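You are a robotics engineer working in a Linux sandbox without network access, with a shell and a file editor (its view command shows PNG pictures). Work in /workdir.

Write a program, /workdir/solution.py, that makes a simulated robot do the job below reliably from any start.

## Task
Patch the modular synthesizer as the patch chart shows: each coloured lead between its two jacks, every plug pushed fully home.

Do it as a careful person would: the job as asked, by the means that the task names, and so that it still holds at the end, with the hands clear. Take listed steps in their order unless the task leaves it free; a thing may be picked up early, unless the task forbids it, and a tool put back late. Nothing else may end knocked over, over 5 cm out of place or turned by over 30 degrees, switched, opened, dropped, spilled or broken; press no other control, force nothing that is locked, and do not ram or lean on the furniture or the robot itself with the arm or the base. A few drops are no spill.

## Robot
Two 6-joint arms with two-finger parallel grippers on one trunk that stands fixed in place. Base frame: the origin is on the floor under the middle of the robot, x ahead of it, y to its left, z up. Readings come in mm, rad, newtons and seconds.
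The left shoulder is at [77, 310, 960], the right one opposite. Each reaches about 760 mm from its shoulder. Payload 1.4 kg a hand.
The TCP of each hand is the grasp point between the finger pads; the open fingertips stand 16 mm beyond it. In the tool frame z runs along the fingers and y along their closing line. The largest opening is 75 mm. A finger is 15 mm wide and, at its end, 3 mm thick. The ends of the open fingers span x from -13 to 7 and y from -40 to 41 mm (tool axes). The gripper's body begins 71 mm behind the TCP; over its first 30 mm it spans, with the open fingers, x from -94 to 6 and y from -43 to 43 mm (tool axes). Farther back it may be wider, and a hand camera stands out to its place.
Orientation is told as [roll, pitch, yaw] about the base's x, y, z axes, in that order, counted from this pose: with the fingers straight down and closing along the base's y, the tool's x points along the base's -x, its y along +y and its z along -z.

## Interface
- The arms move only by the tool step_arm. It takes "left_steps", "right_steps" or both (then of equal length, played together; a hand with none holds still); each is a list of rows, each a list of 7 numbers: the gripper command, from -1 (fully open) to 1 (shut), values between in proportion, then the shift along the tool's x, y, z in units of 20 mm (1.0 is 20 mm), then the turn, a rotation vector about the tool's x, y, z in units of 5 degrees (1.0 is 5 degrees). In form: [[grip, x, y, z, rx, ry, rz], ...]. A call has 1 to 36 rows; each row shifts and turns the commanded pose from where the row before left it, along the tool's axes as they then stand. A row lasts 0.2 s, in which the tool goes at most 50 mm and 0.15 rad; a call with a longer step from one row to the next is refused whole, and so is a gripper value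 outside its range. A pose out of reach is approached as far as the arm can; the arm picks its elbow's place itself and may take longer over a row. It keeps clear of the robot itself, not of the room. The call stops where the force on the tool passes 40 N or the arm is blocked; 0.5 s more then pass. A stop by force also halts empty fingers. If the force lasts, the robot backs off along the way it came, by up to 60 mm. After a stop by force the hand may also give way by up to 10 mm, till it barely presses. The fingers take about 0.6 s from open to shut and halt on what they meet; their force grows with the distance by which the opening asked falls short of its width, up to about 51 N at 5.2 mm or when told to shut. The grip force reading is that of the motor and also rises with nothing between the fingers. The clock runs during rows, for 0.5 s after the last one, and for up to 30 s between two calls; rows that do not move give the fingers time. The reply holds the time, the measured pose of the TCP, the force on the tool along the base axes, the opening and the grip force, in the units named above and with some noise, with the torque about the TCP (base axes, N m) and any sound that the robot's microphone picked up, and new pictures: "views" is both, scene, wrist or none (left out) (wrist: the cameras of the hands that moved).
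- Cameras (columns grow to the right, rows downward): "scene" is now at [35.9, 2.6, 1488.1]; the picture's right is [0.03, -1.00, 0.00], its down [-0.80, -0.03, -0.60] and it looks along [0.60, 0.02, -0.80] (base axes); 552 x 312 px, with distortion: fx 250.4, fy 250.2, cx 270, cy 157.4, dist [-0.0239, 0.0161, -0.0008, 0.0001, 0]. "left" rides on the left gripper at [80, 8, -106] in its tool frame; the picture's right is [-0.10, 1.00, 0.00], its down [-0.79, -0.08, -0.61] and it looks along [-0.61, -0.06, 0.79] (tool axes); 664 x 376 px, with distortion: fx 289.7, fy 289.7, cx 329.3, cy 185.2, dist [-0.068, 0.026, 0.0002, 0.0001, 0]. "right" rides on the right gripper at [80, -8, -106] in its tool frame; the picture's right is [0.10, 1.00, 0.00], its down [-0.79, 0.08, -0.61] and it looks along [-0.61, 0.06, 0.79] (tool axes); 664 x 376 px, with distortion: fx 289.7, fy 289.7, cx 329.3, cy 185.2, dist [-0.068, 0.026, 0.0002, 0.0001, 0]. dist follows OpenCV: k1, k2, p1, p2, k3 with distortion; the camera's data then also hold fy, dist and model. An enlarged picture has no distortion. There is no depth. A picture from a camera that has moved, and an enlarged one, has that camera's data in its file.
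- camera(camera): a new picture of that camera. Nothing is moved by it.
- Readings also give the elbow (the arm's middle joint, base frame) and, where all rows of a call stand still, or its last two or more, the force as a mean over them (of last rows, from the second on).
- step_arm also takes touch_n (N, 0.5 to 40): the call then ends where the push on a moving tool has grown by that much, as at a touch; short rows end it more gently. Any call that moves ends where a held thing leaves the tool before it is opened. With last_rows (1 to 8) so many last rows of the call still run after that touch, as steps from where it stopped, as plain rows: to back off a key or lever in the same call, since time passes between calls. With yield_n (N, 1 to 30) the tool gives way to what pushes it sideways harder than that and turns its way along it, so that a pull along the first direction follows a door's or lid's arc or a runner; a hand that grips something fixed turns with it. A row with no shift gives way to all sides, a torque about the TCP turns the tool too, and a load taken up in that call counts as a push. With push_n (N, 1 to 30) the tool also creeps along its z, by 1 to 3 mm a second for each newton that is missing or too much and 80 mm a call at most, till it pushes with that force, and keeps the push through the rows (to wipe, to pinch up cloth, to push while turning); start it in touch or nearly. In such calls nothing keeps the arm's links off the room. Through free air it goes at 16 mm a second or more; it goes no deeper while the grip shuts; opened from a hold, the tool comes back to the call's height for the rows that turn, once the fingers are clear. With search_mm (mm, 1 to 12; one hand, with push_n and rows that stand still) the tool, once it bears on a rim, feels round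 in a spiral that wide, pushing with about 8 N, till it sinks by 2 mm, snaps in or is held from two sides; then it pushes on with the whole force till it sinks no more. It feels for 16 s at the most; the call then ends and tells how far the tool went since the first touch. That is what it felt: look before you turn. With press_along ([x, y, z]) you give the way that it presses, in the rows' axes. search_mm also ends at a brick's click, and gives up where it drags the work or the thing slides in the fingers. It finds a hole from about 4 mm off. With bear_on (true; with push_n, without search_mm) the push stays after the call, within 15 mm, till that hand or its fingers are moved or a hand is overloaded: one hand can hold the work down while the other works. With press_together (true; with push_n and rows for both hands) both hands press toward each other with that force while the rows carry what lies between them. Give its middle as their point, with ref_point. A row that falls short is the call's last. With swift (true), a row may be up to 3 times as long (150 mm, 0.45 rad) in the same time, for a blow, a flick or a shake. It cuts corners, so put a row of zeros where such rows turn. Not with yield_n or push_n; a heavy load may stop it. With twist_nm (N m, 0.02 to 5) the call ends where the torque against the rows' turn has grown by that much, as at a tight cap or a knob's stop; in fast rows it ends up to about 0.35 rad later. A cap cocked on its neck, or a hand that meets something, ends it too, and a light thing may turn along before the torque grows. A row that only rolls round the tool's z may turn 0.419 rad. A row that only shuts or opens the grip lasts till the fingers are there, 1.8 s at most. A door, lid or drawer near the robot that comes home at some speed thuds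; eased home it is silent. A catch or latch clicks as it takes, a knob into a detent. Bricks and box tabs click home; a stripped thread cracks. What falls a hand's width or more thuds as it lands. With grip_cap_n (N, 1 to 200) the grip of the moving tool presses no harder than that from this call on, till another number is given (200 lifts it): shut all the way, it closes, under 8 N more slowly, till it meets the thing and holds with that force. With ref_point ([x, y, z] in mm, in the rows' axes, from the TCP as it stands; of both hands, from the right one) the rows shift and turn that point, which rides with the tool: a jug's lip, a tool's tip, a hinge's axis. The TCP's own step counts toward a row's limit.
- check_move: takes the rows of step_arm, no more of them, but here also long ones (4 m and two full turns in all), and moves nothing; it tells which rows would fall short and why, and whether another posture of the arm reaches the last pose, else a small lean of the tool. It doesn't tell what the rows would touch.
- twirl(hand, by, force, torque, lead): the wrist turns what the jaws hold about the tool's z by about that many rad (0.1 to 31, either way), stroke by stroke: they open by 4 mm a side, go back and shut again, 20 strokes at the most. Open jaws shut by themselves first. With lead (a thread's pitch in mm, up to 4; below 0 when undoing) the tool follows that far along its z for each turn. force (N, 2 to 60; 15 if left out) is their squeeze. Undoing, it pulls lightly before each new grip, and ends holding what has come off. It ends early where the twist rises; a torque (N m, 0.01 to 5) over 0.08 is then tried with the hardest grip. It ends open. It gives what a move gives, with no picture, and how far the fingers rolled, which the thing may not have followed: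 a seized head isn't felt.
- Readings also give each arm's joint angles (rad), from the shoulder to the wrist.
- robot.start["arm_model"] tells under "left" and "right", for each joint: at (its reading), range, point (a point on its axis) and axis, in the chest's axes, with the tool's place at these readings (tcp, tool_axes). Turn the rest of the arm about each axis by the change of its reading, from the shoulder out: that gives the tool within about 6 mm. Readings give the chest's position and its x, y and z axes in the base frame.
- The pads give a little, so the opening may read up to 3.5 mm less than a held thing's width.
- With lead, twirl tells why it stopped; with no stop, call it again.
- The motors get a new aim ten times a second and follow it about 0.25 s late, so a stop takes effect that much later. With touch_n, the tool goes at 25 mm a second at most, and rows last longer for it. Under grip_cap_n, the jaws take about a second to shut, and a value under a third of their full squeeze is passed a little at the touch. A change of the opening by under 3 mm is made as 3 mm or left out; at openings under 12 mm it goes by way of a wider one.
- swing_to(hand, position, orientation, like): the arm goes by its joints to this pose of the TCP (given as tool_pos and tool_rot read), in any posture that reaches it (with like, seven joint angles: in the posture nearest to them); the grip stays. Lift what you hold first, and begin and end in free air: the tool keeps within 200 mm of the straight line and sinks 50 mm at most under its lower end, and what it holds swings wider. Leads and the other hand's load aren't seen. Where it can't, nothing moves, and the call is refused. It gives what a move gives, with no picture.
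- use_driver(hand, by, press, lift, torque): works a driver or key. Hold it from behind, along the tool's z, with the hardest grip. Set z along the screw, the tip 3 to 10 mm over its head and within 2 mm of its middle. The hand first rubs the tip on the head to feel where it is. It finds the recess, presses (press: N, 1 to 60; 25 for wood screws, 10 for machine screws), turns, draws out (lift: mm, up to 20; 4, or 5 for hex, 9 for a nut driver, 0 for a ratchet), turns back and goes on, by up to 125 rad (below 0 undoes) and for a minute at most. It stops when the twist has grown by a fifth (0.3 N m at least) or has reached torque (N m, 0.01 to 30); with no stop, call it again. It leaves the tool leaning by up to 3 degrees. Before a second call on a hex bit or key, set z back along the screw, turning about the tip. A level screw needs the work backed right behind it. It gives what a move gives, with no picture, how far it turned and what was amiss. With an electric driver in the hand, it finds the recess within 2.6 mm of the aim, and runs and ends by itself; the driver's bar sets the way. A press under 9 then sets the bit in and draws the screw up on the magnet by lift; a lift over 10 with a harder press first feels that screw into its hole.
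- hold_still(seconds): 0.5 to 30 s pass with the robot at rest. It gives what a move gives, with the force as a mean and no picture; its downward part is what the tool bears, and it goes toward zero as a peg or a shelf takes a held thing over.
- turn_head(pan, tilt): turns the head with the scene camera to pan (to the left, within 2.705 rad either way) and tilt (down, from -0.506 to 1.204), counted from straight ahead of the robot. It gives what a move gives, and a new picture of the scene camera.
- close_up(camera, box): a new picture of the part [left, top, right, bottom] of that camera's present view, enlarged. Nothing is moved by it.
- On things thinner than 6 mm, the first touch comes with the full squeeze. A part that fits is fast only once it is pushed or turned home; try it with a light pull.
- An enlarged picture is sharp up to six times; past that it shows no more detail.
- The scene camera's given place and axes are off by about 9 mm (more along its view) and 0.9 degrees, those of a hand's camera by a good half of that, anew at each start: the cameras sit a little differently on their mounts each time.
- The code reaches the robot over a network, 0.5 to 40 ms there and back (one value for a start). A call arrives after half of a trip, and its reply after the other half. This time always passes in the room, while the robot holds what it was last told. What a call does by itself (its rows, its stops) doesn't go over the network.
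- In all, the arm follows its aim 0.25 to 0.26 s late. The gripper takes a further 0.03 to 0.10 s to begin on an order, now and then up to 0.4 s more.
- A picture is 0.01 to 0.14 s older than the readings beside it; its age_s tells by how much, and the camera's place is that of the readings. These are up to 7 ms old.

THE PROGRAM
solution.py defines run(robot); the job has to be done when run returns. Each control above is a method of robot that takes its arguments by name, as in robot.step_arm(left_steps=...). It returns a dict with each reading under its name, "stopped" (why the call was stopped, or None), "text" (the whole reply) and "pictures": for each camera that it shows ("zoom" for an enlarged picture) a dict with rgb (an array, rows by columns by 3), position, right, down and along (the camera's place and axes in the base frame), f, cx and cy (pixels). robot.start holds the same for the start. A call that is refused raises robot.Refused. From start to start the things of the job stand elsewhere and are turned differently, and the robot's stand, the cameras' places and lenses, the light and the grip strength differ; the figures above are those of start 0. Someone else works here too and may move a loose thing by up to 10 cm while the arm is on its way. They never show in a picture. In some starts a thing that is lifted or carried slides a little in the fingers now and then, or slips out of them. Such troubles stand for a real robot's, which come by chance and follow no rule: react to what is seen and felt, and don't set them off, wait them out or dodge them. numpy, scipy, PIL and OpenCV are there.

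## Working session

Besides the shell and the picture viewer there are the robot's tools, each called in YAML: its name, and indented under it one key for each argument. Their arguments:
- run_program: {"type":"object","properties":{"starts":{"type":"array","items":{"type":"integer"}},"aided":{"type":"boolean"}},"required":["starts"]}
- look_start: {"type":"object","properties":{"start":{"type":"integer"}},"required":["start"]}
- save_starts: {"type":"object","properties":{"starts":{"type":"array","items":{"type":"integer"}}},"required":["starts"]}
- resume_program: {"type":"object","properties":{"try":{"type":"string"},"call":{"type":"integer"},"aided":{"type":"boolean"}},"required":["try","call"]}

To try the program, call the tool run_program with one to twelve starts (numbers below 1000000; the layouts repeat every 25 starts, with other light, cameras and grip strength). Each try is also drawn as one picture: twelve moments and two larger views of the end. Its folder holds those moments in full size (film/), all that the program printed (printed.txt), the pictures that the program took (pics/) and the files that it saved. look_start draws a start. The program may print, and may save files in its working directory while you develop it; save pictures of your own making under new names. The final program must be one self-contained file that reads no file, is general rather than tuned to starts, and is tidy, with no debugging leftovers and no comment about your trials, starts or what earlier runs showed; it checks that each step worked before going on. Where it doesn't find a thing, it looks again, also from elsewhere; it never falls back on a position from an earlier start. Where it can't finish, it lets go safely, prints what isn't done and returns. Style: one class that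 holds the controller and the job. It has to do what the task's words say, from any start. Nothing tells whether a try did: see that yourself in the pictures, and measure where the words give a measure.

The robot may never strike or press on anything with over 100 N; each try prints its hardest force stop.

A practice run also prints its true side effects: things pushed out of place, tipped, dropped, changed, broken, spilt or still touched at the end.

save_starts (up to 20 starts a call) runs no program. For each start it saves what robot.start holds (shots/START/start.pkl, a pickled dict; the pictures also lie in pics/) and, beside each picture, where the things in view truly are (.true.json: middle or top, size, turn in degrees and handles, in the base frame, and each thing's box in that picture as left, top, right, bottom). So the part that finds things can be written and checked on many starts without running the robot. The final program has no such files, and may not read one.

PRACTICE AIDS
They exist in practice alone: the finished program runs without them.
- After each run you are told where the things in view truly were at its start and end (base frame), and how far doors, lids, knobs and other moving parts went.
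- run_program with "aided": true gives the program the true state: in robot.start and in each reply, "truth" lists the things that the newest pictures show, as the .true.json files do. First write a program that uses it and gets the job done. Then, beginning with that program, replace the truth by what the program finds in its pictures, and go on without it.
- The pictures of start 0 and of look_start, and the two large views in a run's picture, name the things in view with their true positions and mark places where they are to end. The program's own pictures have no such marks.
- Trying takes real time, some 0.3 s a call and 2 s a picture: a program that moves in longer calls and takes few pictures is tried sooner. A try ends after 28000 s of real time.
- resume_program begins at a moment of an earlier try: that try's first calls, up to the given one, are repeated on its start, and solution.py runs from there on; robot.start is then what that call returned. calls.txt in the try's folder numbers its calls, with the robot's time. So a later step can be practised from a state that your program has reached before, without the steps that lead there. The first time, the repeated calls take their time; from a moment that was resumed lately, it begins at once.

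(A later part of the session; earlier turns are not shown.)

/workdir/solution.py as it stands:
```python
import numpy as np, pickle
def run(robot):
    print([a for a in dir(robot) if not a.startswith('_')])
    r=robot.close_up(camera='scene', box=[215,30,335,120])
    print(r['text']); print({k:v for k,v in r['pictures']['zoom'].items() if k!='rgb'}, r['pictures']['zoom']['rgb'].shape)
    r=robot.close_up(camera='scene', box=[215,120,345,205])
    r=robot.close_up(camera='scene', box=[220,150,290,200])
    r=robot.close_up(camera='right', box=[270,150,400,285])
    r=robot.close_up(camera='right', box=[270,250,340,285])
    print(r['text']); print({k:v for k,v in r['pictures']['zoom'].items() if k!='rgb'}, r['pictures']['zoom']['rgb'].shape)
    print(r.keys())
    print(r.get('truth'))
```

```bash
cd /workdir; ls -R runs/003_start0; cat runs/003_start0/printed.txt | cut -c1-600; cat runs/003_start0/calls.txt; python3 -c "
import json
for s in range(25):
    seen={}
    for c in ['scene','left','right']:
        d=json.load(open(f'shots/{s}/pics/000_{c}.true.json'))
        for t in d['things']:
            if t['name']!='patch plug': seen[t['name']]=(t['centre'],t.get('yaw'))
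    print(s,seen.get('modular synthesizer'),seen.get('synthesizer work board'),[seen.get(c+' patch lead',[None])[0] for c in ['yellow','red','blue','green']], list(set(seen)-{'modular synthesizer','synthesizer work board','red patch lead','yellow patch lead','blue patch lead','green patch lead'}))
"
python3 -c "
import cv2,numpy as np
ims=[cv2.imread(f'shots/{s}/pics/000_scene.png') for s in range(12,24)]
rows=[np.hstack(ims[i:i+3]) for i in range(0,12,3)]
cv2.imwrite('/tmp/m.png',np.vstack(rows))
"
```

```text
runs/003_start0:
calls.txt
film
film.png
pics
printed.txt
solution.py

runs/003_start0/film:
00_0s.png
01_0s.png
02_0s.png
03_0s.png
04_0s.png
05_0s.png
06_0s.png
07_0s.png
08_0s.png
09_0s.png
10_0s.png
11_0s.png

runs/003_start0/pics:
000_left.json
000_left.png
000_right.json
000_right.png
000_scene.json
000_scene.png
001_zoom.json
001_zoom.png
002_zoom.json
002_zoom.png
003_zoom.json
003_zoom.png
004_zoom.json
004_zoom.png
005_zoom.json
005_zoom.png
['Refused', 'start']
3.47 times; it has an f, cx and cy of its own
{'position': array([  35.9,    2.6, 1488.1]), 'right': array([ 0.0317, -0.9995,  0.    ]), 'down': array([-0.7968, -0.0253, -0.6037]), 'along': array([ 0.6034,  0.0191, -0.7972]), 'f': 868.4, 'cx': 258.5, 'cy': 444.2, 'age_s': 0.027} (315, 552, 3)
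9.39 times; it has an f, cx and cy of its own
{'position': array([ 208.2, -177.1, 1103.6]), 'right': array([-0.098 ,  0.9951, -0.0074]), 'down': array([0.7948, 0.0828, 0.6012]), 'along': array([ 0.5989,  0.0531, -0.7991]), 'f': 2721.1, 'cx': 562.7, 'cy': -590.5, 'age_s': 0.033} (377, 664, 3)
dict_keys(['stopped', 'text', '9.39 times; it has an f, cx and cy of its own', 'truth', 'pictures'])
[{'name': 'red patch lead', 'centre': [625.0, 25.0, 752.0], 'corners': [[687.0, 47.0, 755.0], [578.0, 42.0, 751.0], [580.0, 10.0, 751.0], [687.0, 3.0, 755.0]], 'top_z': 755.0}, {'name': 'patch plug', 'centre': [710.0, 47.0, 755.0], 'size': [12.0, 12.0, 51.0], 'yaw': -90.0, 'tilt': 90, 'foot_top_z': [749.0, 761.0]}, {'name': 'patch plug', 'centre': [710.0, 3.0, 755.0], 'size': [12.0, 12.0, 51.0], 'yaw': -90.0, 'tilt': 90, 'foot_top_z': [749.0, 761.0]}, {'name': 'yellow patch lead', 'centre': [625.0, 115.0, 752.0], 'corners': [[687.0, 137.0, 755.0], [579.0, 131.0, 751.0], [576.0, 102.0, 751.0], 
1 0.1 s close_up
2 0.1 s close_up
3 0.1 s close_up
4 0.2 s close_up
5 0.2 s close_up
0 ([492.0, -20.0, 791.0], -90.0) ([535.0, -20.0, 744.0], -90.0) [[625.0, 115.0, 752.0], [625.0, 25.0, 752.0], [625.0, -65.0, 752.0], [625.0, -155.0, 752.0]] []
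1 None None [[632.0, 124.0, 752.0], [629.0, 34.0, 752.0], [626.0, -57.0, 752.0], [622.0, -146.0, 752.0]] []
2 ([492.0, -20.0, 791.0], -90.0) ([535.0, -20.0, 744.0], -90.0) [[625.0, 115.0, 752.0], [625.0, 25.0, 752.0], [625.0, -65.0, 752.0], [625.0, -155.0, 752.0]] []
3 ([492.0, -20.0, 791.0], -90.0) ([535.0, -20.0, 744.0], -90.0) [[625.0, 115.0, 752.0], [625.0, 25.0, 752.0], [625.0, -65.0, 752.0], [625.0, -155.0, 752.0]] []
4 ([492.0, -70.0, 791.0], -90.0) ([535.0, -70.0, 744.0], -90.0) [[625.0, 65.0, 752.0], [625.0, -25.0, 752.0], [625.0, -115.0, 752.0], [625.0, -205.0, 752.0]] []
5 ([492.0, -20.0, 791.0], -90.0) ([535.0, -20.0, 744.0], -90.0) [[625.0, 115.0, 752.0], [625.0, 25.0, 752.0], [625.0, -65.0, 752.0], [625.0, -155.0, 752.0]] []
6 ([492.0, 80.0, 791.0], -90.0) ([535.0, 80.0, 744.0], -90.0) [[625.0, 215.0, 752.0], [625.0, 125.0, 752.0], [625.0, 35.0, 752.0], [625.0, -55.0, 752.0]] []
7 ([492.0, -120.0, 791.0], -90.0) ([535.0, -120.0, 744.0], -90.0) [[625.0, 15.0, 752.0], [625.0, -75.0, 752.0], [625.0, -165.0, 752.0], [625.0, -255.0, 752.0]] []
8 ([492.0, -20.0, 791.0], -90.0) ([535.0, -20.0, 744.0], -90.0) [[625.0, 115.0, 752.0], [625.0, 25.0, 752.0], [625.0, -65.0, 752.0], [625.0, -155.0, 752.0]] []
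9 ([492.0, -20.0, 791.0], -90.0) ([535.0, -20.0, 744.0], -90.0) [[625.0, 115.0, 752.0], [625.0, 25.0, 752.0], [625.0, -65.0, 752.0], [625.0, -155.0, 752.0]] []
10 ([492.0, 30.0, 791.0], -90.0) ([535.0, 30.0, 744.0], -90.0) [[625.0, 165.0, 752.0], [625.0, 75.0, 752.0], [625.0, -15.0, 752.0], [625.0, -105.0, 752.0]] []
11 ([492.0, -20.0, 791.0], -90.0) ([535.0, -20.0, 744.0], -90.0) [[625.0, 115.0, 752.0], [625.0, 25.0, 752.0], [625.0, -65.0, 752.0], [625.0, -155.0, 752.0]] []
12 ([494.0, -18.0, 791.0], -92.0) ([536.0, -19.0, 744.0], -92.0) [[630.0, 114.0, 752.0], [628.0, 23.0, 752.0], [625.0, -67.0, 752.0], [622.0, -157.0, 752.0]] []
13 ([492.0, 30.0, 791.0], -90.0) ([535.0, 30.0, 744.0], -90.0) [[625.0, 165.0, 752.0], [625.0, 75.0, 752.0], [625.0, -15.0, 752.0], [625.0, -105.0, 752.0]] []
14 ([492.0, -20.0, 791.0], -90.0) ([535.0, -20.0, 744.0], -90.0) [[625.0, 115.0, 752.0], [625.0, 25.0, 752.0], [625.0, -65.0, 752.0], [625.0, -155.0, 752.0]] []
15 ([492.0, 30.0, 791.0], -90.0) ([535.0, 30.0, 744.0], -90.0) [[625.0, 165.0, 752.0], [625.0, 75.0, 752.0], [625.0, -15.0, 752.0], [625.0, -105.0, 752.0]] []
16 ([492.0, -26.0, 791.0], -89.0) ([535.0, -25.0, 744.0], -89.0) [[622.0, 112.0, 752.0], [624.0, 22.0, 752.0], [626.0, -69.0, 752.0], [628.0, -159.0, 752.0]] []
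17 ([492.0, 30.0, 791.0], -90.0) ([535.0, 30.0, 744.0], -90.0) [[625.0, 165.0, 752.0], [625.0, 75.0, 752.0], [625.0, -15.0, 752.0], [625.0, -105.0, 752.0]] []
18 ([492.0, -20.0, 791.0], -90.0) ([535.0, -20.0, 744.0], -90.0) [[625.0, 115.0, 752.0], [625.0, 25.0, 752.0], [625.0, -65.0, 752.0], [625.0, -155.0, 752.0]] []
19 ([492.0, -70.0, 791.0], -90.0) ([535.0, -70.0, 744.0], -90.0) [[625.0, 65.0, 752.0], [625.0, -25.0, 752.0], [625.0, -115.0, 752.0], [625.0, -205.0, 752.0]] []
20 ([492.0, -70.0, 791.0], -90.0) ([535.0, -70.0, 744.0], -90.0) [[625.0, 65.0, 752.0], [625.0, -25.0, 752.0], [625.0, -115.0, 752.0], [625.0, -205.0, 752.0]] []
21 ([492.0, -120.0, 791.0], -90.0) ([535.0, -120.0, 744.0], -90.0) [[625.0, 15.0, 752.0], [625.0, -75.0, 752.0], [625.0, -165.0, 752.0], [625.0, -255.0, 752.0]] []
22 ([492.0, -20.0, 791.0], -90.0) ([535.0, -20.0, 744.0], -90.0) [[625.0, 115.0, 752.0], [625.0, 25.0, 752.0], [625.0, -65.0, 752.0], [625.0, -155.0, 752.0]] []
23 ([492.0, -20.0, 791.0], -90.0) ([535.0, -20.0, 744.0], -90.0) [[625.0, 115.0, 752.0], [625.0, 25.0, 752.0], [625.0, -65.0, 752.0], [625.0, -155.0, 752.0]] []
24 ([492.0, -20.0, 791.0], -90.0) ([535.0, -20.0, 744.0], -90.0) [[625.0, 115.0, 752.0], [625.0, 25.0, 752.0], [625.0, -65.0, 752.0], [625.0, -155.0, 752.0]] []
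```

View /tmp/m.png

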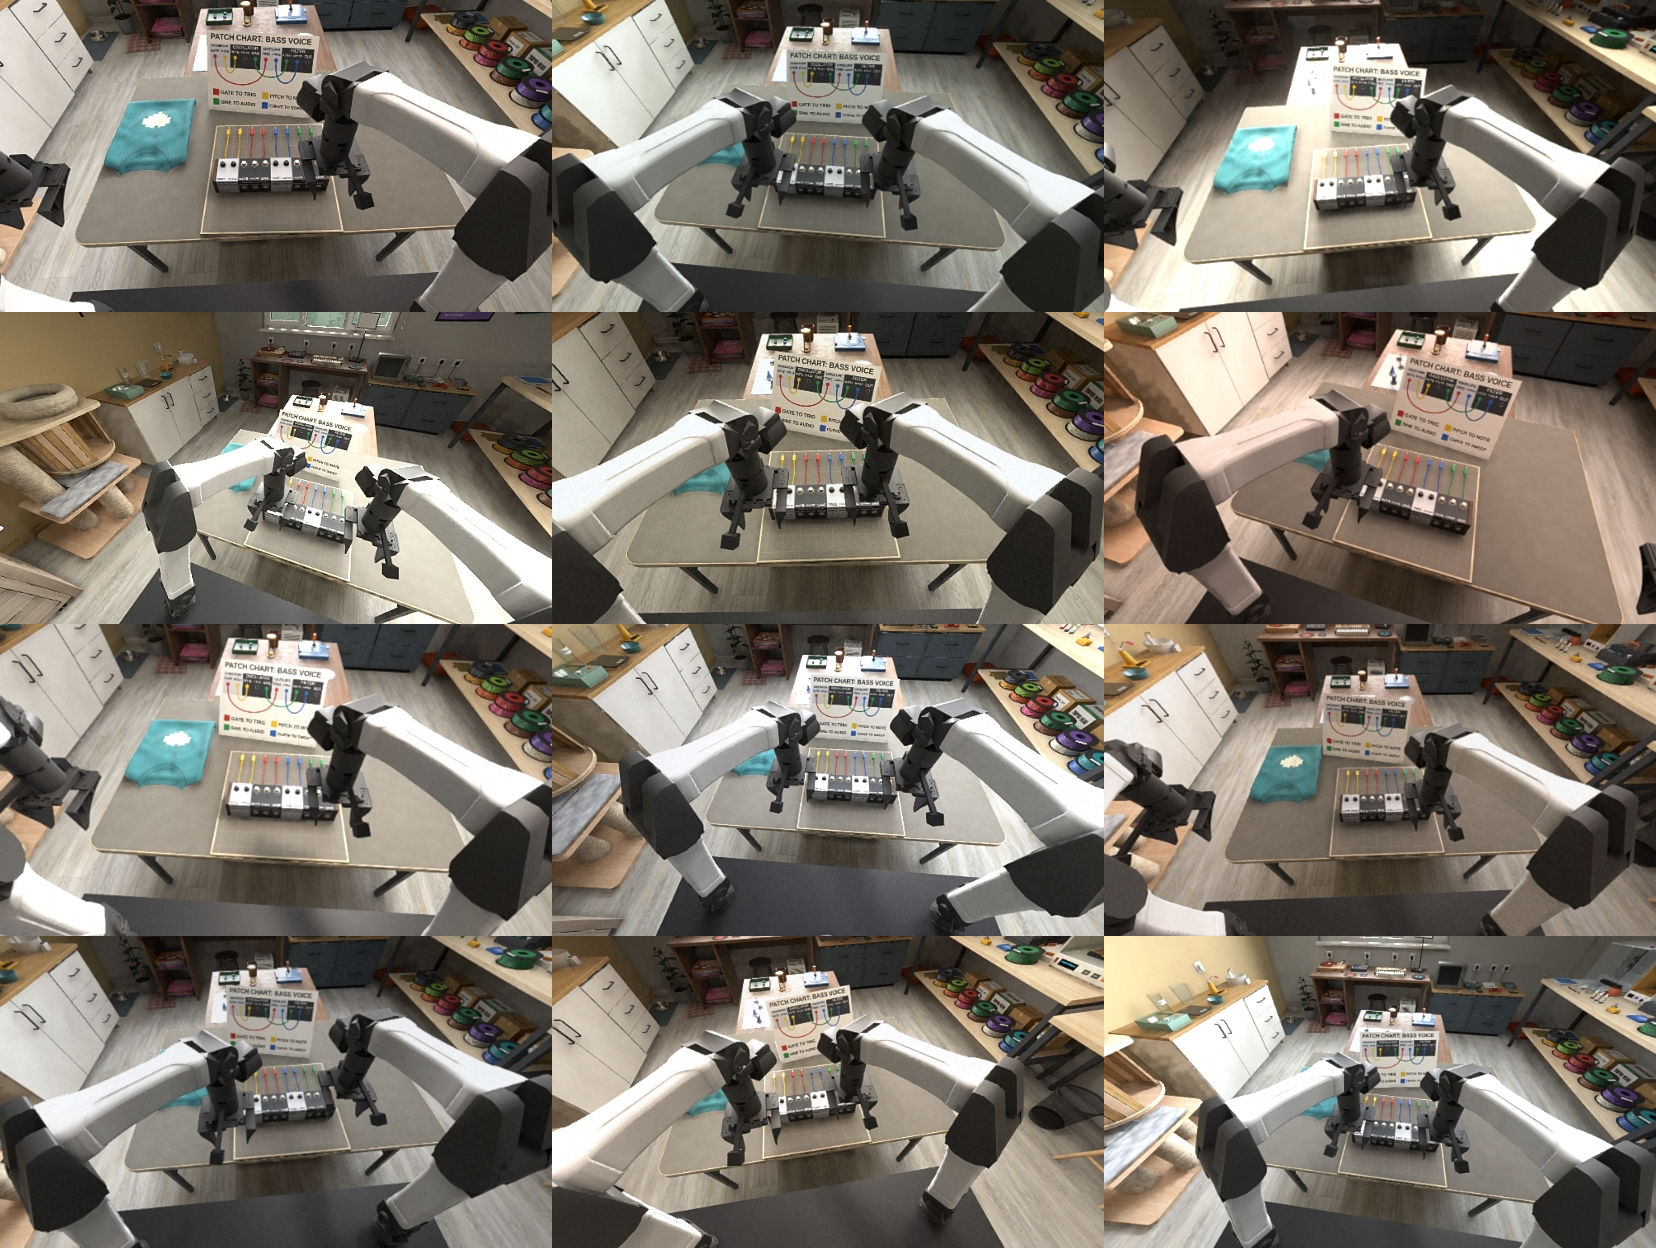

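```bash
cd /workdir; cat > mont.py <<'EOF'
import sys,cv2,numpy as np
def mont(files,out,cols=2,scale=1.0):
    ims=[cv2.imread(f) if isinstance(f,str) else f for f in files]
    H=max(i.shape[0] for i in ims);W=max(i.shape[1] for i in ims)
    pads=[]
    for f,i in zip(files,ims):
        p=np.zeros((H,W,3),np.uint8);p[:i.shape[0],:i.shape[1]]=i
        if isinstance(f,str): cv2.putText(p,f.split('/')[-1][:-4],(4,14),0,0.45,(0,255,255),1)
        pads.append(p)
    while len(pads)%cols: pads.append(np.zeros((H,W,3),np.uint8))
    m=np.vstack([np.hstack(pads[i:i+cols]) for i in range(0,len(pads),cols)])
    if scale!=1: m=cv2.resize(m,None,fx=scale,fy=scale,interpolation=cv2.INTER_CUBIC if scale>1 else cv2.INTER_AREA)
    cv2.imwrite(out,m)
if __name__=='__main__':
    mont(sys.argv[3:],'/tmp/m.png',int(sys.argv[1]),float(sys.argv[2]))
EOF
python3 mont.py 2 1.3 runs/003_start0/pics/00[1-5]*.png
```

```text
(no output)
```

View /tmp/m.png

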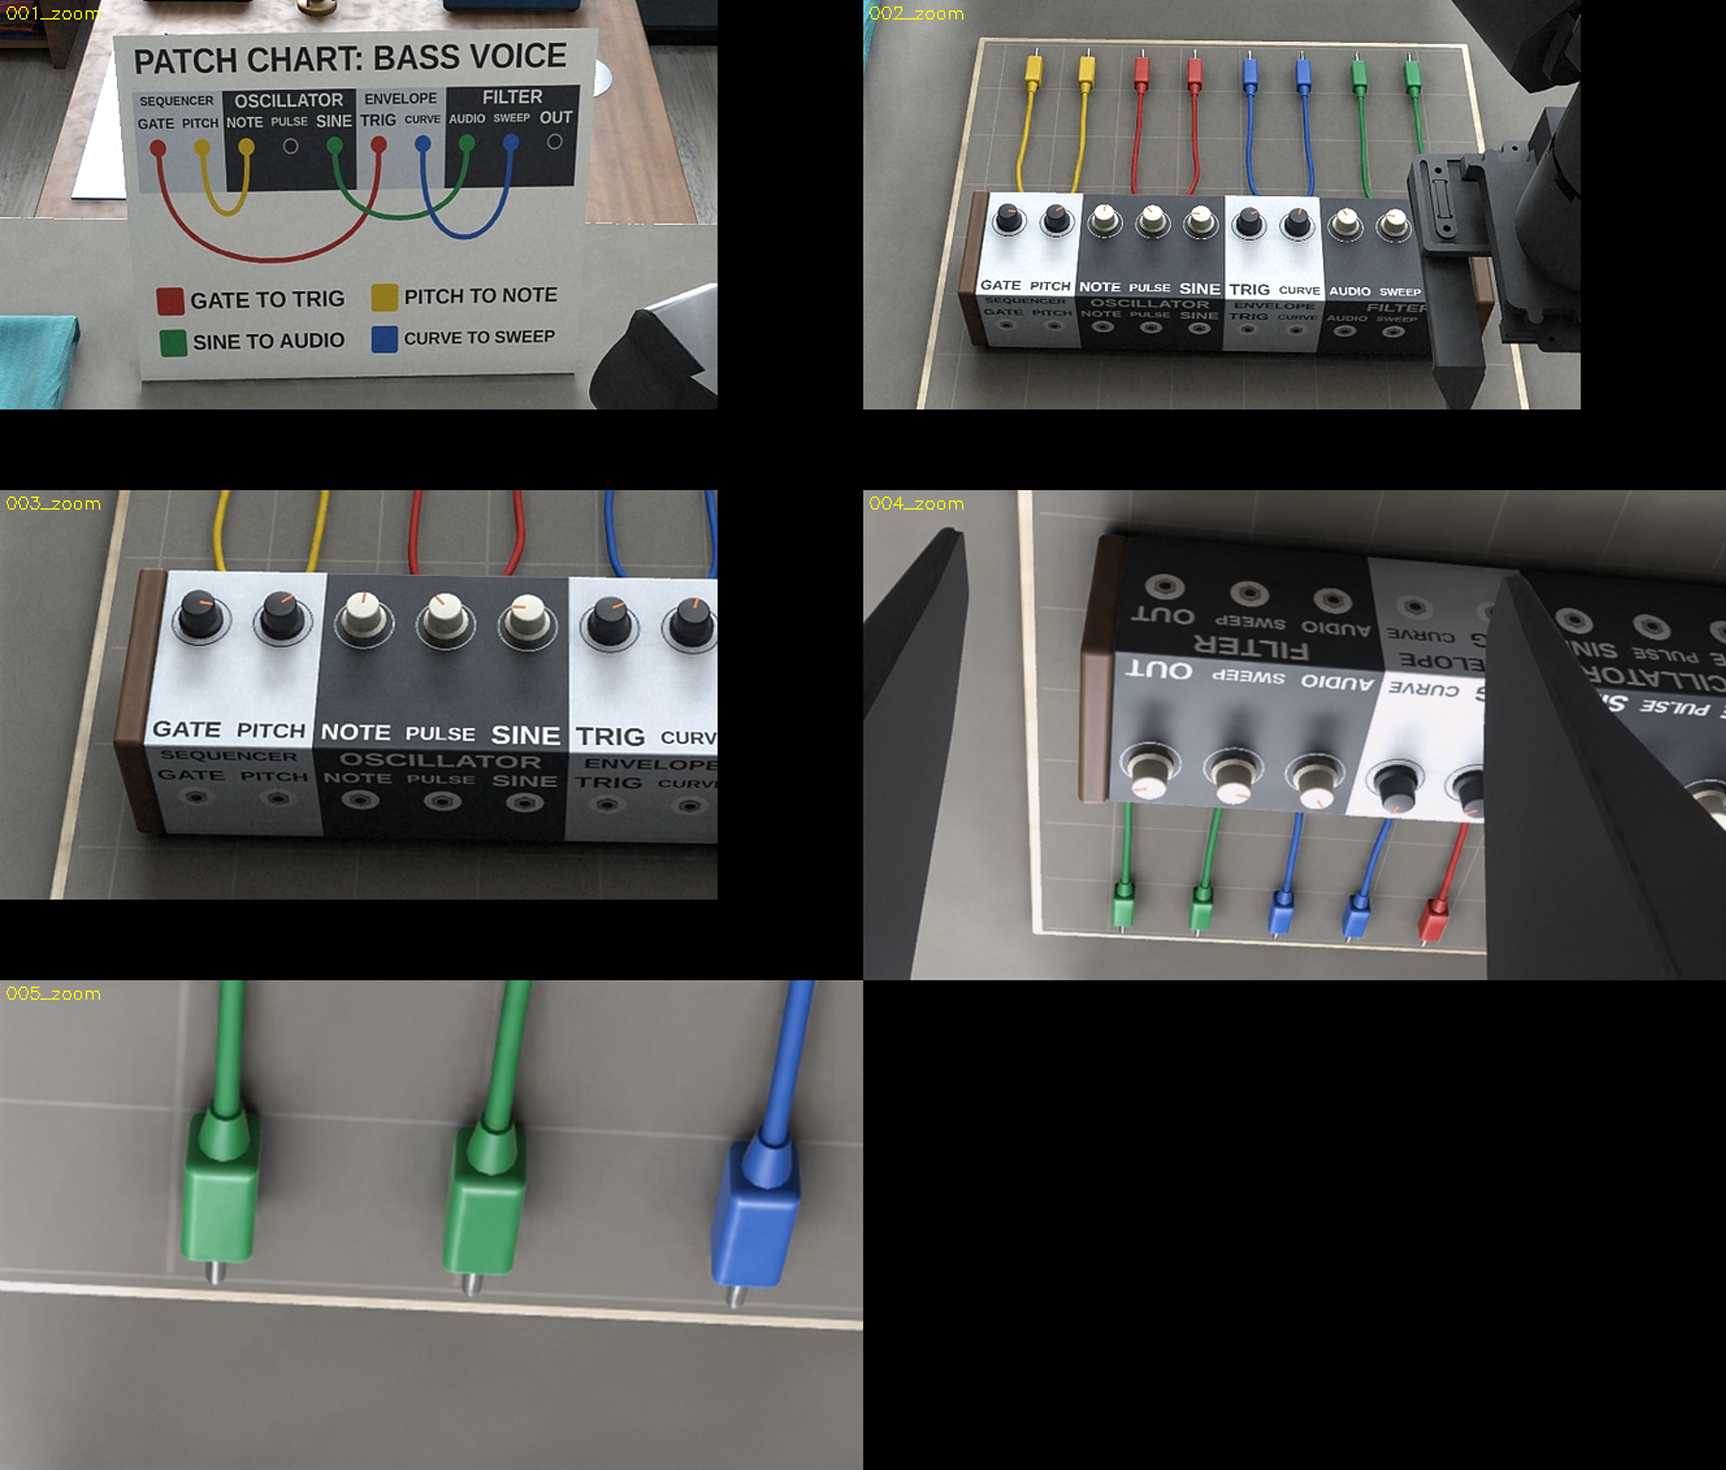

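```bash
cd /workdir; cat > lib.py <<'EOF'
import numpy as np, cv2, pickle, time
from scipy.spatial.transform import Rotation as Rot
from scipy.optimize import least_squares
DOWN=np.diag([-1.,1.,-1.])
def rv(v): return Rot.from_rotvec(np.asarray(v,float)).as_matrix()
def lg(R): return Rot.from_matrix(R).as_rotvec()
def pose(R,p):
    T=np.eye(4);T[:3,:3]=R;T[:3,3]=p;return T
def inv(T): return pose(T[:3,:3].T,-T[:3,:3].T@T[:3,3])
def app(T,P): return np.asarray(P,float)@T[:3,:3].T+T[:3,3]
def ori(yaw,tilt,roll=0):
    "deg: fingers lean forward by tilt along heading yaw, then rolled about own z"
    y,t,r=np.radians([yaw,tilt,roll])
    return rv([0,0,y])@rv([0,-t,0])@DOWN@rv([0,0,r])
def reading(r,h): return pose(Rot.from_euler('xyz',r[h+'_tool_rot']).as_matrix()@DOWN,r[h+'_tool_pos'])
def campose(p): return pose(np.array([p['right'],p['down'],p['along']]).T,p['position'])
class Kin:
    def __init__(s,start,h):
        m=start['arm_model'][h]; k=[0,1,3,4,5,6]
        C=pose(np.array(start['chest axes']).T,start['chest position'])
        s.at=np.array(m['at'])[k]; s.rng=np.array(m['range'])[k]
        s.pt=app(C,np.array(m['point'])[k]); s.ax=np.array(m['axis'])[k]@C[:3,:3].T
        s.ax/=np.linalg.norm(s.ax,axis=1)[:,None]
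        s.T0=C@pose(Rot.from_matrix(np.array(m['tool_axes']).T).as_matrix(),m['tcp'])
    def chain(s,q):
        T=np.eye(4);P=[];A=[]
        for i in range(6):
            P.append(app(T,s.pt[i]));A.append(T[:3,:3]@s.ax[i])
            R=cv2.Rodrigues(s.ax[i]*(q[i]-s.at[i]))[0];T=T@pose(R,s.pt[i]-R@s.pt[i])
        return T@s.T0,np.array(P),np.array(A)
    def fk(s,q): return s.chain(q)[0]
    def jac(s,q):
        T,P,A=s.chain(q)
        return T,np.vstack([np.cross(A,T[:3,3]-P).T,A.T])
    def ik(s,T,q0=None,margin=0.0):
        q=(s.at if q0 is None else np.array(q0)).copy()
        for it in range(60):
            F,J=s.jac(q)
            e=np.r_[T[:3,3]-F[:3,3],200*lg(T[:3,:3]@F[:3,:3].T)];J[3:]*=200
            if np.linalg.norm(e)<0.05: break
            d=np.linalg.solve(J.T@J+25*np.eye(6),J.T@e);d*=min(1,0.4/np.abs(d).max())
            q=np.clip(q+d,s.rng[:,0]+margin,s.rng[:,1]-margin)
        return q,np.linalg.norm(e)
EOF
python3 - <<'EOF'
from lib import *
d=pickle.load(open('shots/0/start.pkl','rb'))
np.set_printoptions(precision=1,suppress=True)
for h in ['left','right']:
    K=Kin(d,h)
    for q in [[0,0,np.pi/2,0,np.pi/2,0],[0,0,0,0,np.pi/2,0]]:
        T,P,A=K.chain(q);print(h,q);print(T[:3]);print(P);print(A)
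K=Kin(d,'right')
for tilt in [0,15,30,45]:
  for y in [-300,-150,0,100,150,200]:
    q,e=K.ik(pose(ori(0,tilt),[410,y,790]));print(tilt,y,np.degrees(q),round(e,1))
EOF
```

```text
left [0, 0, 1.5707963267948966, 0, 1.5707963267948966, 0]
[[   0.    -0.     1.   565.4]
 [  -0.     1.     0.   300.1]
 [  -1.    -0.     0.  1239.8]]
[[  60.1  300.1  918.9]
 [  80.1  300.1  959.8]
 [  80.1  300.1 1223.8]
 [ 325.1  300.1 1283.8]
 [ 399.2  300.2 1323.3]
 [ 434.4  300.  1283.8]]
[[ 0.  0. -1.]
 [ 0.  1.  0.]
 [ 0.  1.  0.]
 [ 0.  1.  0.]
 [-0.  0.  1.]
 [-1. -0.  0.]]
left [0, 0, 0, 0, 1.5707963267948966, 0]
[[   1.     0.    -0.    64.2]
 [  -0.     1.     0.   300.1]
 [   0.    -0.     1.  1709.2]]
[[  60.1  300.1  918.9]
 [  80.1  300.1  959.8]
 [  80.1  300.1 1223.8]
 [  20.1  300.1 1468.8]
 [ -19.4  300.2 1542.9]
 [  20.1  300.1 1578.2]]
[[ 0.  0. -1.]
 [ 0.  1.  0.]
 [ 0.  1.  0.]
 [ 0.  1.  0.]
 [-1.  0. -0.]
 [-0. -0. -1.]]
right [0, 0, 1.5707963267948966, 0, 1.5707963267948966, 0]
[[   0.     0.     1.   565.4]
 [  -0.     1.    -0.  -299.9]
 [  -1.    -0.     0.  1239.9]]
[[  60.1 -299.9  918.9]
 [  80.1 -299.9  959.8]
 [  80.1 -299.8 1223.8]
 [ 325.1 -299.9 1283.8]
 [ 399.  -299.9 1323.3]
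 [ 434.4 -299.9 1283.8]]
[[ 0.  0.  1.]
 [ 0.  1.  0.]
 [ 0.  1.  0.]
 [ 0.  1. -0.]
 [ 0. -0. -1.]
 [ 1. -0.  0.]]
right [0, 0, 0, 0, 1.5707963267948966, 0]
[[   1.     0.    -0.    64. ]
 [  -0.     1.     0.  -299.9]
 [   0.    -0.     1.  1709.1]]
[[  60.1 -299.9  918.9]
 [  80.1 -299.9  959.8]
 [  80.1 -299.8 1223.8]
 [  20.1 -299.8 1468.8]
 [ -19.4 -299.8 1542.7]
 [  20.1 -299.8 1578.1]]
[[ 0.  0.  1.]
 [ 0.  1.  0.]
 [ 0.  1.  0.]
 [ 0.  1.  0.]
 [ 1. -0.  0.]
 [-0.  0.  1.]]
0 -300 [-0.  38.  98.8 43.2 90.  -0. ] 0.0
0 -150 [20.8 43.2 89.5 47.3 90.  20.8] 0.0
0 0 [37.3 60.5 56.8 62.6 90.  37.3] 0.0
0 100 [45.4 77.1 24.9 76.7 90.  45.5] 25.9
0 150 [48.8 77.5 24.9 76.3 90.  48.9] 63.4
0 200 [51.8 77.9 24.9 75.4 90.  52. ] 99.5
15 -300 [ -0.   26.4 117.5  21.1  90.   -0. ] 0.0
15 -150 [ 23.2  31.9 108.3  25.9  95.9  22.5] 0.0
15 0 [40.7 47.7 80.1 40.7 99.7 39.7] 0.0
15 100 [ 48.9  69.1  39.   61.9 101.2  47.9] 0.0
15 150 [ 52.2  75.4  27.3  67.4 101.8  51.2] 26.3
15 200 [ 55.   77.1  24.9  68.  102.2  54. ] 64.9
30 -300 [ -0.   18.2 134.6  -2.8  90.   -0. ] 0.0
30 -150 [ 26.2  24.1 124.8   3.6 102.8  23.1] 0.0
30 0 [ 44.5  39.7  97.4  20.6 110.5  40.4] 0.0
30 100 [ 52.7  56.2  66.2  38.3 113.4  48.6] 0.0
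30 150 [ 55.9  70.7  37.7  53.6 114.5  52. ] 0.0
30 200 [ 58.6  73.4  33.4  54.9 115.2  54.4] 28.7
45 -300 [ -0.   16.  149.8 -30.7  90.   -0. ] 0.0
45 -150 [ 29.6  21.4 139.1 -21.6 110.5  21.9] 0.0
45 0 [ 48.7  35.9 111.2  -0.5 122.1  38.8] 0.0
45 100 [ 56.6  50.5  82.8  17.9 126.2  47. ] 0.0
45 150 [ 59.7  60.7  62.6  29.9 127.6  50.4] 0.0
45 200 [ 62.2  82.6  18.5  53.9 128.7  53.3] 0.0
```

```bash
cd /workdir; cat > base.py <<'EOF'
class Base:
    def __init__(s,robot):
        s.robot=robot; s.r=robot.start; s.log=[]; s.n=0
        s.K={h:Kin(s.r,h) for h in ('left','right')}
        s.cmd={h:reading(s.r,h) for h in s.K}; s.grip={h:-1. for h in s.K}
    def call(s,name,tag='',**kw):
        r=getattr(s.robot,name)(**kw); s.n+=1
        if 'left_tool_pos' in r: s.r=r
        s.log.append(dict(n=s.n,name=name,tag=tag,kw=kw,r={k:v for k,v in r.items()},cmd={h:T.copy() for h,T in s.cmd.items()},state={k:v for k,v in s.r.items() if k not in('pictures','truth','arm_model')}))
        return r
    def save(s): pickle.dump(dict(start=s.robot.start,log=s.log),open('log.pkl','wb'))
    def at(s,h): return reading(s.r,h)
    def rows(s,A,B,g,step=20,turn=0.12,n=None):
        w=lg(A[:3,:3].T@B[:3,:3]);d=B[:3,3]-A[:3,3]
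        n=n or max(1,int(np.ceil(max(np.linalg.norm(d)/step,np.linalg.norm(w)/turn))))
        return [[float(g),*((A[:3,:3]@rv(w*i/n)).T@d/n/20),*(w/n/np.radians(5))] for i in range(n)]
    def go(s,h,*Ts,step=20,turn=0.12,rest=0,tag='',show=True,**kw):
        rows=[];A=s.cmd[h]
        for T in Ts: rows+=s.rows(A,T,s.grip[h],step,turn);A=T
        rows+=[[s.grip[h],0,0,0,0,0,0]]*rest
        s.cmd[h]=A.copy()
        for i in range(0,len(rows),36):
            k=kw if i+36>=len(rows) else {a:b for a,b in kw.items() if a!='views'}
            r=s.call('step_arm',tag=tag,**{h+'_steps':[[float(x) for x in w] for w in rows[i:i+36]]},**k)
            if r['stopped']: print('STOP',r['stopped']); s.cmd[h]=s.at(h); break
        if show: s.show(h,tag)
        return r
    def show(s,h,tag=''):
        T=s.at(h);C=s.cmd[h]
        print(s.n,tag,h,'t',s.r['time'],'pos',T[:3,3].round(1),'err',(T[:3,3]-C[:3,3]).round(1),np.degrees(lg(T[:3,:3]@C[:3,:3].T)).round(1),'F',s.r[h+'_ft_force'],'w',s.r[h+'_gripper_width'],s.r[h+'_grasp_force'])
    def jaws(s,h,w,**kw):
        s.grip[h]=float(np.clip(1-2*w/75,-1,1)); return s.go(h,s.cmd[h],rest=1,tag='jaws',**kw)
    def shot(s,c,box=None,tag=''):
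        if box is None: return s.call('camera',tag=tag,camera=c)['pictures'][c]
        return s.call('close_up',tag=tag,camera=c,box=[float(b) for b in box])['pictures']['zoom']
    def shift(s,h,d): 
        T=s.cmd[h].copy();T[:3,3]+=d;return T
def run(robot):
    np.set_printoptions(suppress=True,linewidth=200)
    b=Base(robot)
    try: job(b)
    finally: b.save()
EOF
cat > e1.py <<'EOF'
def job(b):
    h='right'
    b.go(h,pose(ori(0,30),[380,-100,900]),rest=1)
    for i in range(2): b.go(h,b.cmd[h],rest=2)
    print(b.r['text'])
    b.shot(h)
    b.go(h,pose(ori(0,30),[400,-100,810]),rest=1);b.shot(h);b.shot(h,[230,120,430,233]);b.shot(h,[280,140,390,202])
    b.shot('scene')
    for ax in (1,2,0):
        for sg in (1,-1):
            for i in range(6):
                d=np.zeros(3);d[ax]=sg*1.0
                b.go(h,b.shift(h,d),tag=f'ax{ax}')
    b.jaws(h,12); b.shot(h);b.shot(h,[280,140,390,202])
    b.go(h,pose(ori(0,30),[380,-60,900]),rest=1)
    b.go('left',pose(ori(-90,40),[380,200,900]),rest=1)
    b.shot('left');b.shot('left',[200,60,460,260]);b.shot('scene')
    b.go(h,pose(ori(0,0),[380,-60,900]),rest=1)
    b.shot('left');b.shot('left',[200,60,460,260]);b.shot('scene')
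EOF
cat lib.py base.py e1.py > solution.py
```

```text
(no output)
```

run_program:
  starts: [0]

```text
start 0: the program ran to its end; ended at 42 s after 57 calls; force stops 0; side effects: none; picture: runs/004_start0/film.png
truly, at the start (base frame, mm): red patch lead middle [625.0, 25.0, 752.0]; patch plug middle [710.0, 47.0, 755.0], turned -90.0 degrees; patch plug middle [710.0, 3.0, 755.0], turned -90.0 degrees; yellow patch lead middle [625.0, 115.0, 752.0]; patch plug middle [710.0, 137.0, 755.0], turned -90.0 degrees; patch plug middle [710.0, 93.0, 755.0], turned -90.0 degrees; green patch lead middle [625.0, -155.0, 752.0]; patch plug middle [710.0, -133.0, 755.0], turned -90.0 degrees; patch plug middle [710.0, -177.0, 755.0], turned -90.0 degrees; blue patch lead middle [625.0, -65.0, 752.0]; patch plug middle [710.0, -43.0, 755.0], turned -90.0 degrees; patch plug middle [710.0, -87.0, 755.0], turned -90.0 degrees; modular synthesizer middle [492.0, -20.0, 791.0], turned -90.0 degrees; synthesizer work board middle [535.0, -20.0, 744.0], turned -90.0 degrees
truly, at the end (base frame, mm): red patch lead middle [625.0, 25.0, 752.0]; patch plug middle [710.0, 47.0, 755.0], turned -90.0 degrees; patch plug middle [710.0, 3.0, 755.0], turned -90.0 degrees; yellow patch lead middle [625.0, 115.0, 752.0]; patch plug middle [710.0, 137.0, 755.0], turned -90.0 degrees; patch plug middle [710.0, 93.0, 755.0], turned -90.0 degrees; green patch lead middle [625.0, -155.0, 752.0]; patch plug middle [710.0, -133.0, 755.0], turned -90.0 degrees; patch plug middle [710.0, -177.0, 755.0], turned -90.0 degrees; blue patch lead middle [625.0, -65.0, 752.0]; patch plug middle [710.0, -43.0, 755.0], turned -90.0 degrees; patch plug middle [710.0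, -87.0, 755.0], turned -90.0 degrees; modular synthesizer middle [492.0, -20.0, 791.0], turned -90.0 degrees; synthesizer work board middle [535.0, -20.0, 744.0], turned -90.0 degrees
.0 0.1
28 ax2 right t 20.7 pos [ 398.7 -100.1  813.1] err [-1.3 -0.1 -1.9] [-0.2 -0.  -0.2] F [0.1, 0.0, -0.5] w 75.0 0.1
29 ax2 right t 21.5 pos [398.5 -99.8 813. ] err [-1.5  0.2 -1. ] [-0.2 -0.  -0.1] F [-0.7, 0.7, -0.2] w 75.0 0.0
30 ax2 right t 22.2 pos [ 398.8 -100.1  813.1] err [-1.2 -0.1  0.1] [-0.1  0.1 -0.2] F [-0.8, -0.3, -0.3] w 75.0 0.1
31 ax2 right t 22.9 pos [398.8 -99.9 813.1] err [-1.2  0.1  1.1] [-0.1 -0.  -0.1] F [-1.9, -0.2, 0.3] w 75.0 0.1
32 ax2 right t 23.7 pos [398.9 -99.8 812.6] err [-1.1  0.2  1.6] [-0.1 -0.  -0.1] F [-1.1, -0.8, 0.0] w 75.0 0.1
33 ax2 right t 24.4 pos [399.8 -99.4 811.6] err [-0.2  0.6  1.6] [-0.1 -0.1 -0.2] F [-0.4, 0.6, 0.2] w 75.0 0.1
34 ax0 right t 25.2 pos [399.9 -99.7 811.1] err [-1.1  0.3  1.1] [-0.1 -0.  -0.1] F [-3.1, -1.2, 0.5] w 75.0 0.0
35 ax0 right t 25.9 pos [ 400.9 -100.5  811.3] err [-1.1 -0.5  1.3] [-0.1 -0.1 -0.2] F [0.1, 1.8, 0.4] w 75.0 0.1
36 ax0 right t 26.7 pos [ 401.  -100.7  810.8] err [-2.  -0.7  0.8] [-0.2  0.  -0.2] F [-2.2, -0.3, 0.1] w 75.0 0.1
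37 ax0 right t 27.4 pos [ 401.2 -100.4  810.1] err [-2.8 -0.4  0.1] [-0.2  0.  -0.2] F [-1.4, -0.5, -0.9] w 75.0 0.1
38 ax0 right t 28.1 pos [ 403.  -100.3  810.4] err [-2.  -0.3  0.4] [-0.2  0.  -0.2] F [-1.6, -0.4, 0.3] w 75.0 0.0
39 ax0 right t 28.9 pos [ 404.2 -100.4  810.7] err [-1.8 -0.4  0.7] [-0.1 -0.1 -0.2] F [-2.6, -0.2, 0.0] w 75.0 0.0
40 ax0 right t 29.6 pos [ 404.  -100.2  810.8] err [-1.  -0.2  0.8] [-0.1 -0.1 -0.2] F [1.1, -0.3, -0.7] w 75.0 0.1
41 ax0 right t 30.4 pos [403.8 -99.6 810.9] err [-0.2  0.4  0.9] [-0.1 -0.2 -0.2] F [1.4, 1.1, -0.7] w 75.0 0.1
42 ax0 right t 31.1 pos [403.8 -99.8 810.7] err [0.8 0.2 0.7] [-0.1 -0.1 -0.2] F [0.2, 1.2, -0.4] w 75.0 0.0
43 ax0 right t 31.9 pos [403.  -99.4 810.5] err [1.  0.6 0.5] [-0.1 -0.1  0.1] F [5.4, 2.4, -1.2] w 75.0 0.2
44 ax0 right t 32.6 pos [ 401.  -100.4  809. ] err [ 0.  -0.4 -1. ] [-0.2  0.2 -0. ] F [-1.2, -2.5, 1.0] w 75.0 0.0
45 ax0 right t 33.4 pos [ 400.2 -100.7  808.6] err [ 0.2 -0.7 -1.4] [-0.2  0.2 -0. ] F [0.9, -0.1, 0.1] w 75.0 0.1
46 jaws right t 34.7 pos [ 399.  -100.7  808.5] err [-1.  -0.7 -1.5] [-0.2  0.2 -0. ] F [0.9, -0.4, -0.6] w 12.3 0.2
49  right t 36.7 pos [379.1 -61.6 895.7] err [-0.9 -1.6 -4.3] [-0.3  0.5  0. ] F [-4.1, -5.8, -2.3] w 12.3 0.0
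50  left t 40.5 pos [380.3 200.  901. ] err [0.3 0.  1. ] [0.1 0.6 0.6] F [-2.6, 0.9, -0.8] w 75.0 0.0
54  right t 42.3 pos [378.6 -60.3 901.5] err [-1.4 -0.3  1.5] [-0.5 -0.3 -0.1] F [-3.0, -1.5, 0.2] w 12.3 0.1
```

```bash
cd /workdir; d=$(ls -d runs/* | tail -1); cat $d/printed.txt; ls $d $d/pics | grep -v json
```

```text
1  right t 2.4 pos [380.9 -99.1 902.3] err [0.9 0.9 2.3] [ 0.4 -0.1 -0.1] F [-0.2, 0.7, 1.6] w 75.0 0.0
2  right t 3.5 pos [380.3 -99.5 901.8] err [0.3 0.5 1.8] [ 0.2 -0.1 -0.1] F [0.5, -0.4, 1.3] w 75.0 0.0
3  right t 4.6 pos [380.3 -99.5 901.7] err [0.3 0.5 1.7] [ 0.2 -0.1 -0.1] F [0.3, 0.4, 1.3] w 75.0 0.1
time: 4.6
left_tool_pos: [266.3, 454.1, 994.4]
left_tool_rot: [0.014, -0.002, 0.002]
left_ft_force: [0.5, 0.1, -0.5]
left_mean force: [0.03, 0.29, 0.3]
left_moment: [-0.01, 0.02, -0.04]
left_gripper_width: 75.0
left_grasp_force: 0.0
left_joint angles: [-0.546, 0.075, 0.0, 1.689, 1.368, 1.583, -0.545]
left_elbow: [94.1, 320.8, 1222.8]
right_tool_pos: [380.3, -99.5, 901.7]
right_tool_rot: [0.005, -0.525, -0.005]
right_ft_force: [0.3, 0.4, 1.3]
right_mean force: [0.65, -0.27, 0.62]
right_moment: [0.01, 0.04, 0.04]
right_gripper_width: 75.0
right_grasp_force: 0.1
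right_joint angles: [0.628, 0.194, 0.0, 1.96, 0.548, 1.868, 0.565]
right_elbow: [117.1, -258.1, 1218.8]
right joints allow a turn about the tool's z of: [1.396, -2.793]
chest position: [0.1, 0.1, 959.8]
chest axes: [[1.0, 0.0, 0.0], [0.0, 1.0, 0.0], [0.0, 0.0, 1.0]]
head pan, tilt: [0.031, 0.923]
5  right t 6.4 pos [400.4 -98.4 815.2] err [0.4 1.6 5.2] [-0.  -0.3 -0.2] F [-1.8, -0.9, 2.2] w 75.0 0.0
10 ax1 right t 7.3 pos [400.4 -98.2 814.5] err [0.4 0.8 4.5] [ 0.1 -0.3 -0.1] F [-1.9, 0.1, 1.6] w 75.0 0.0
11 ax1 right t 8.1 pos [399.2 -97.2 812.6] err [-0.8  0.8  2.6] [-0.1 -0.2 -0.1] F [-0.3, -1.1, 1.4] w 75.0 0.1
12 ax1 right t 8.8 pos [399.2 -98.  811.2] err [-0.8 -1.   1.2] [-0.1  0.  -0.1] F [-2.0, -1.4, -0.1] w 75.0 0.2
13 ax1 right t 9.6 pos [399.3 -98.  811.2] err [-0.7 -2.   1.2] [-0.1  0.  -0.1] F [-1.0, -0.9, 0.3] w 75.0 0.1
14 ax1 right t 10.3 pos [399.2 -97.1 811.4] err [-0.8 -2.1  1.4] [-0.1  0.  -0.1] F [-1.6, -0.7, 0.1] w 75.0 0.0
15 ax1 right t 11.1 pos [400.3 -96.1 811.5] err [ 0.3 -2.1  1.5] [-0.1 -0.1 -0.1] F [-2.9, -2.1, 0.2] w 75.0 0.1
16 ax1 right t 11.8 pos [400.3 -96.1 811.6] err [ 0.3 -1.1  1.6] [ 0.  -0.1  0. ] F [-1.5, -1.4, 0.4] w 75.0 0.0
17 ax1 right t 12.6 pos [400.7 -96.3 811.3] err [ 0.7 -0.3  1.3] [-0.  -0.2 -0.1] F [-0.1, 0.5, 0.8] w 75.0 0.1
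18 ax1 right t 13.3 pos [400.6 -97.  810.6] err [0.6 0.  0.6] [-0.  -0.2 -0.1] F [0.6, 0.3, -0.2] w 75.0 0.0
19 ax1 right t 14.0 pos [399.9 -98.  809.9] err [-0.1  0.  -0.1] [-0.1  0.  -0.2] F [-0.3, 0.3, 0.2] w 75.0 0.1
20 ax1 right t 14.8 pos [399.9 -98.5 809.6] err [-0.1  0.5 -0.4] [-0.2  0.  -0.2] F [1.2, 0.4, 0.3] w 75.0 0.1
21 ax1 right t 15.5 pos [ 399.2 -100.   809.1] err [-0.8  0.  -0.9] [-0.2  0.1 -0.1] F [1.2, 2.1, -0.3] w 75.0 0.1
22 ax2 right t 16.3 pos [399.1 -99.9 809. ] err [-0.9  0.1 -2. ] [-0.2  0.1 -0.1] F [0.9, 1.2, -1.2] w 75.0 0.0
23 ax2 right t 17.0 pos [399.5 -99.8 810.4] err [-0.5  0.2 -1.6] [-0.1  0.  -0.1] F [0.4, 0.9, -1.7] w 75.0 0.0
24 ax2 right t 17.8 pos [399.5 -99.9 811.6] err [-0.5  0.1 -1.4] [-0.1 -0.1 -0.2] F [-0.6, 0.1, -0.6] w 75.0 0.0
25 ax2 right t 18.5 pos [ 399.  -100.1  811.7] err [-1.  -0.1 -2.3] [-0.1  0.1 -0.2] F [0.7, 0.1, -1.6] w 75.0 0.1
26 ax2 right t 19.2 pos [ 399.1 -100.2  812. ] err [-0.9 -0.2 -3. ] [-0.2  0.1 -0.3] F [-0.3, 0.4, -1.6] w 75.0 0.0
27 ax2 right t 20.0 pos [ 398.7 -100.1  813. ] err [-1.3 -0.1 -3. ] [-0.1  0.1 -0.2] F [-0.3, 0.3, -0.3] w 75.0 0.1
28 ax2 right t 20.7 pos [ 398.7 -100.1  813.1] err [-1.3 -0.1 -1.9] [-0.2 -0.  -0.2] F [0.1, 0.0, -0.5] w 75.0 0.1
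29 ax2 right t 21.5 pos [398.5 -99.8 813. ] err [-1.5  0.2 -1. ] [-0.2 -0.  -0.1] F [-0.7, 0.7, -0.2] w 75.0 0.0
30 ax2 right t 22.2 pos [ 398.8 -100.1  813.1] err [-1.2 -0.1  0.1] [-0.1  0.1 -0.2] F [-0.8, -0.3, -0.3] w 75.0 0.1
31 ax2 right t 22.9 pos [398.8 -99.9 813.1] err [-1.2  0.1  1.1] [-0.1 -0.  -0.1] F [-1.9, -0.2, 0.3] w 75.0 0.1
32 ax2 right t 23.7 pos [398.9 -99.8 812.6] err [-1.1  0.2  1.6] [-0.1 -0.  -0.1] F [-1.1, -0.8, 0.0] w 75.0 0.1
33 ax2 right t 24.4 pos [399.8 -99.4 811.6] err [-0.2  0.6  1.6] [-0.1 -0.1 -0.2] F [-0.4, 0.6, 0.2] w 75.0 0.1
34 ax0 right t 25.2 pos [399.9 -99.7 811.1] err [-1.1  0.3  1.1] [-0.1 -0.  -0.1] F [-3.1, -1.2, 0.5] w 75.0 0.0
35 ax0 right t 25.9 pos [ 400.9 -100.5  811.3] err [-1.1 -0.5  1.3] [-0.1 -0.1 -0.2] F [0.1, 1.8, 0.4] w 75.0 0.1
36 ax0 right t 26.7 pos [ 401.  -100.7  810.8] err [-2.  -0.7  0.8] [-0.2  0.  -0.2] F [-2.2, -0.3, 0.1] w 75.0 0.1
37 ax0 right t 27.4 pos [ 401.2 -100.4  810.1] err [-2.8 -0.4  0.1] [-0.2  0.  -0.2] F [-1.4, -0.5, -0.9] w 75.0 0.1
38 ax0 right t 28.1 pos [ 403.  -100.3  810.4] err [-2.  -0.3  0.4] [-0.2  0.  -0.2] F [-1.6, -0.4, 0.3] w 75.0 0.0
39 ax0 right t 28.9 pos [ 404.2 -100.4  810.7] err [-1.8 -0.4  0.7] [-0.1 -0.1 -0.2] F [-2.6, -0.2, 0.0] w 75.0 0.0
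40 ax0 right t 29.6 pos [ 404.  -100.2  810.8] err [-1.  -0.2  0.8] [-0.1 -0.1 -0.2] F [1.1, -0.3, -0.7] w 75.0 0.1
41 ax0 right t 30.4 pos [403.8 -99.6 810.9] err [-0.2  0.4  0.9] [-0.1 -0.2 -0.2] F [1.4, 1.1, -0.7] w 75.0 0.1
42 ax0 right t 31.1 pos [403.8 -99.8 810.7] err [0.8 0.2 0.7] [-0.1 -0.1 -0.2] F [0.2, 1.2, -0.4] w 75.0 0.0
43 ax0 right t 31.9 pos [403.  -99.4 810.5] err [1.  0.6 0.5] [-0.1 -0.1  0.1] F [5.4, 2.4, -1.2] w 75.0 0.2
44 ax0 right t 32.6 pos [ 401.  -100.4  809. ] err [ 0.  -0.4 -1. ] [-0.2  0.2 -0. ] F [-1.2, -2.5, 1.0] w 75.0 0.0
45 ax0 right t 33.4 pos [ 400.2 -100.7  808.6] err [ 0.2 -0.7 -1.4] [-0.2  0.2 -0. ] F [0.9, -0.1, 0.1] w 75.0 0.1
46 jaws right t 34.7 pos [ 399.  -100.7  808.5] err [-1.  -0.7 -1.5] [-0.2  0.2 -0. ] F [0.9, -0.4, -0.6] w 12.3 0.2
49  right t 36.7 pos [379.1 -61.6 895.7] err [-0.9 -1.6 -4.3] [-0.3  0.5  0. ] F [-4.1, -5.8, -2.3] w 12.3 0.0
50  left t 40.5 pos [380.3 200.  901. ] err [0.3 0.  1. ] [0.1 0.6 0.6] F [-2.6, 0.9, -0.8] w 75.0 0.0
54  right t 42.3 pos [378.6 -60.3 901.5] err [-1.4 -0.3  1.5] [-0.5 -0.3 -0.1] F [-3.0, -1.5, 0.2] w 12.3 0.1
runs/004_start0:
calls.txt
film
film.png
log.pkl
pics
printed.txt
solution.py

runs/004_start0/pics:
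000_left.png
000_right.png
000_scene.png
004_right.png
007_right.png
008_zoom.png
009_zoom.png
010_scene.png
053_right.png
054_zoom.png
058_left.png
059_zoom.png
060_scene.png
062_left.png
063_zoom.png
064_scene.png
```

```bash
cd /workdir; p=runs/004_start0/pics; python3 mont.py 3 1 $p/004_right.png $p/007_right.png $p/008_zoom.png $p/009_zoom.png $p/010_scene.png $p/053_right.png $p/054_zoom.png $p/058_left.png $p/059_zoom.png $p/062_left.png $p/063_zoom.png $p/064_scene.png; head -12 runs/004_start0/calls.txt
```

```text
1 2.4 s step_arm
2 3.5 s step_arm
3 4.6 s step_arm
4 4.7 s camera
5 6.4 s step_arm
6 6.5 s camera
7 6.5 s close_up
8 6.5 s close_up
9 6.6 s camera
10 7.3 s step_arm
11 8.1 s step_arm
12 8.8 s step_arm
```

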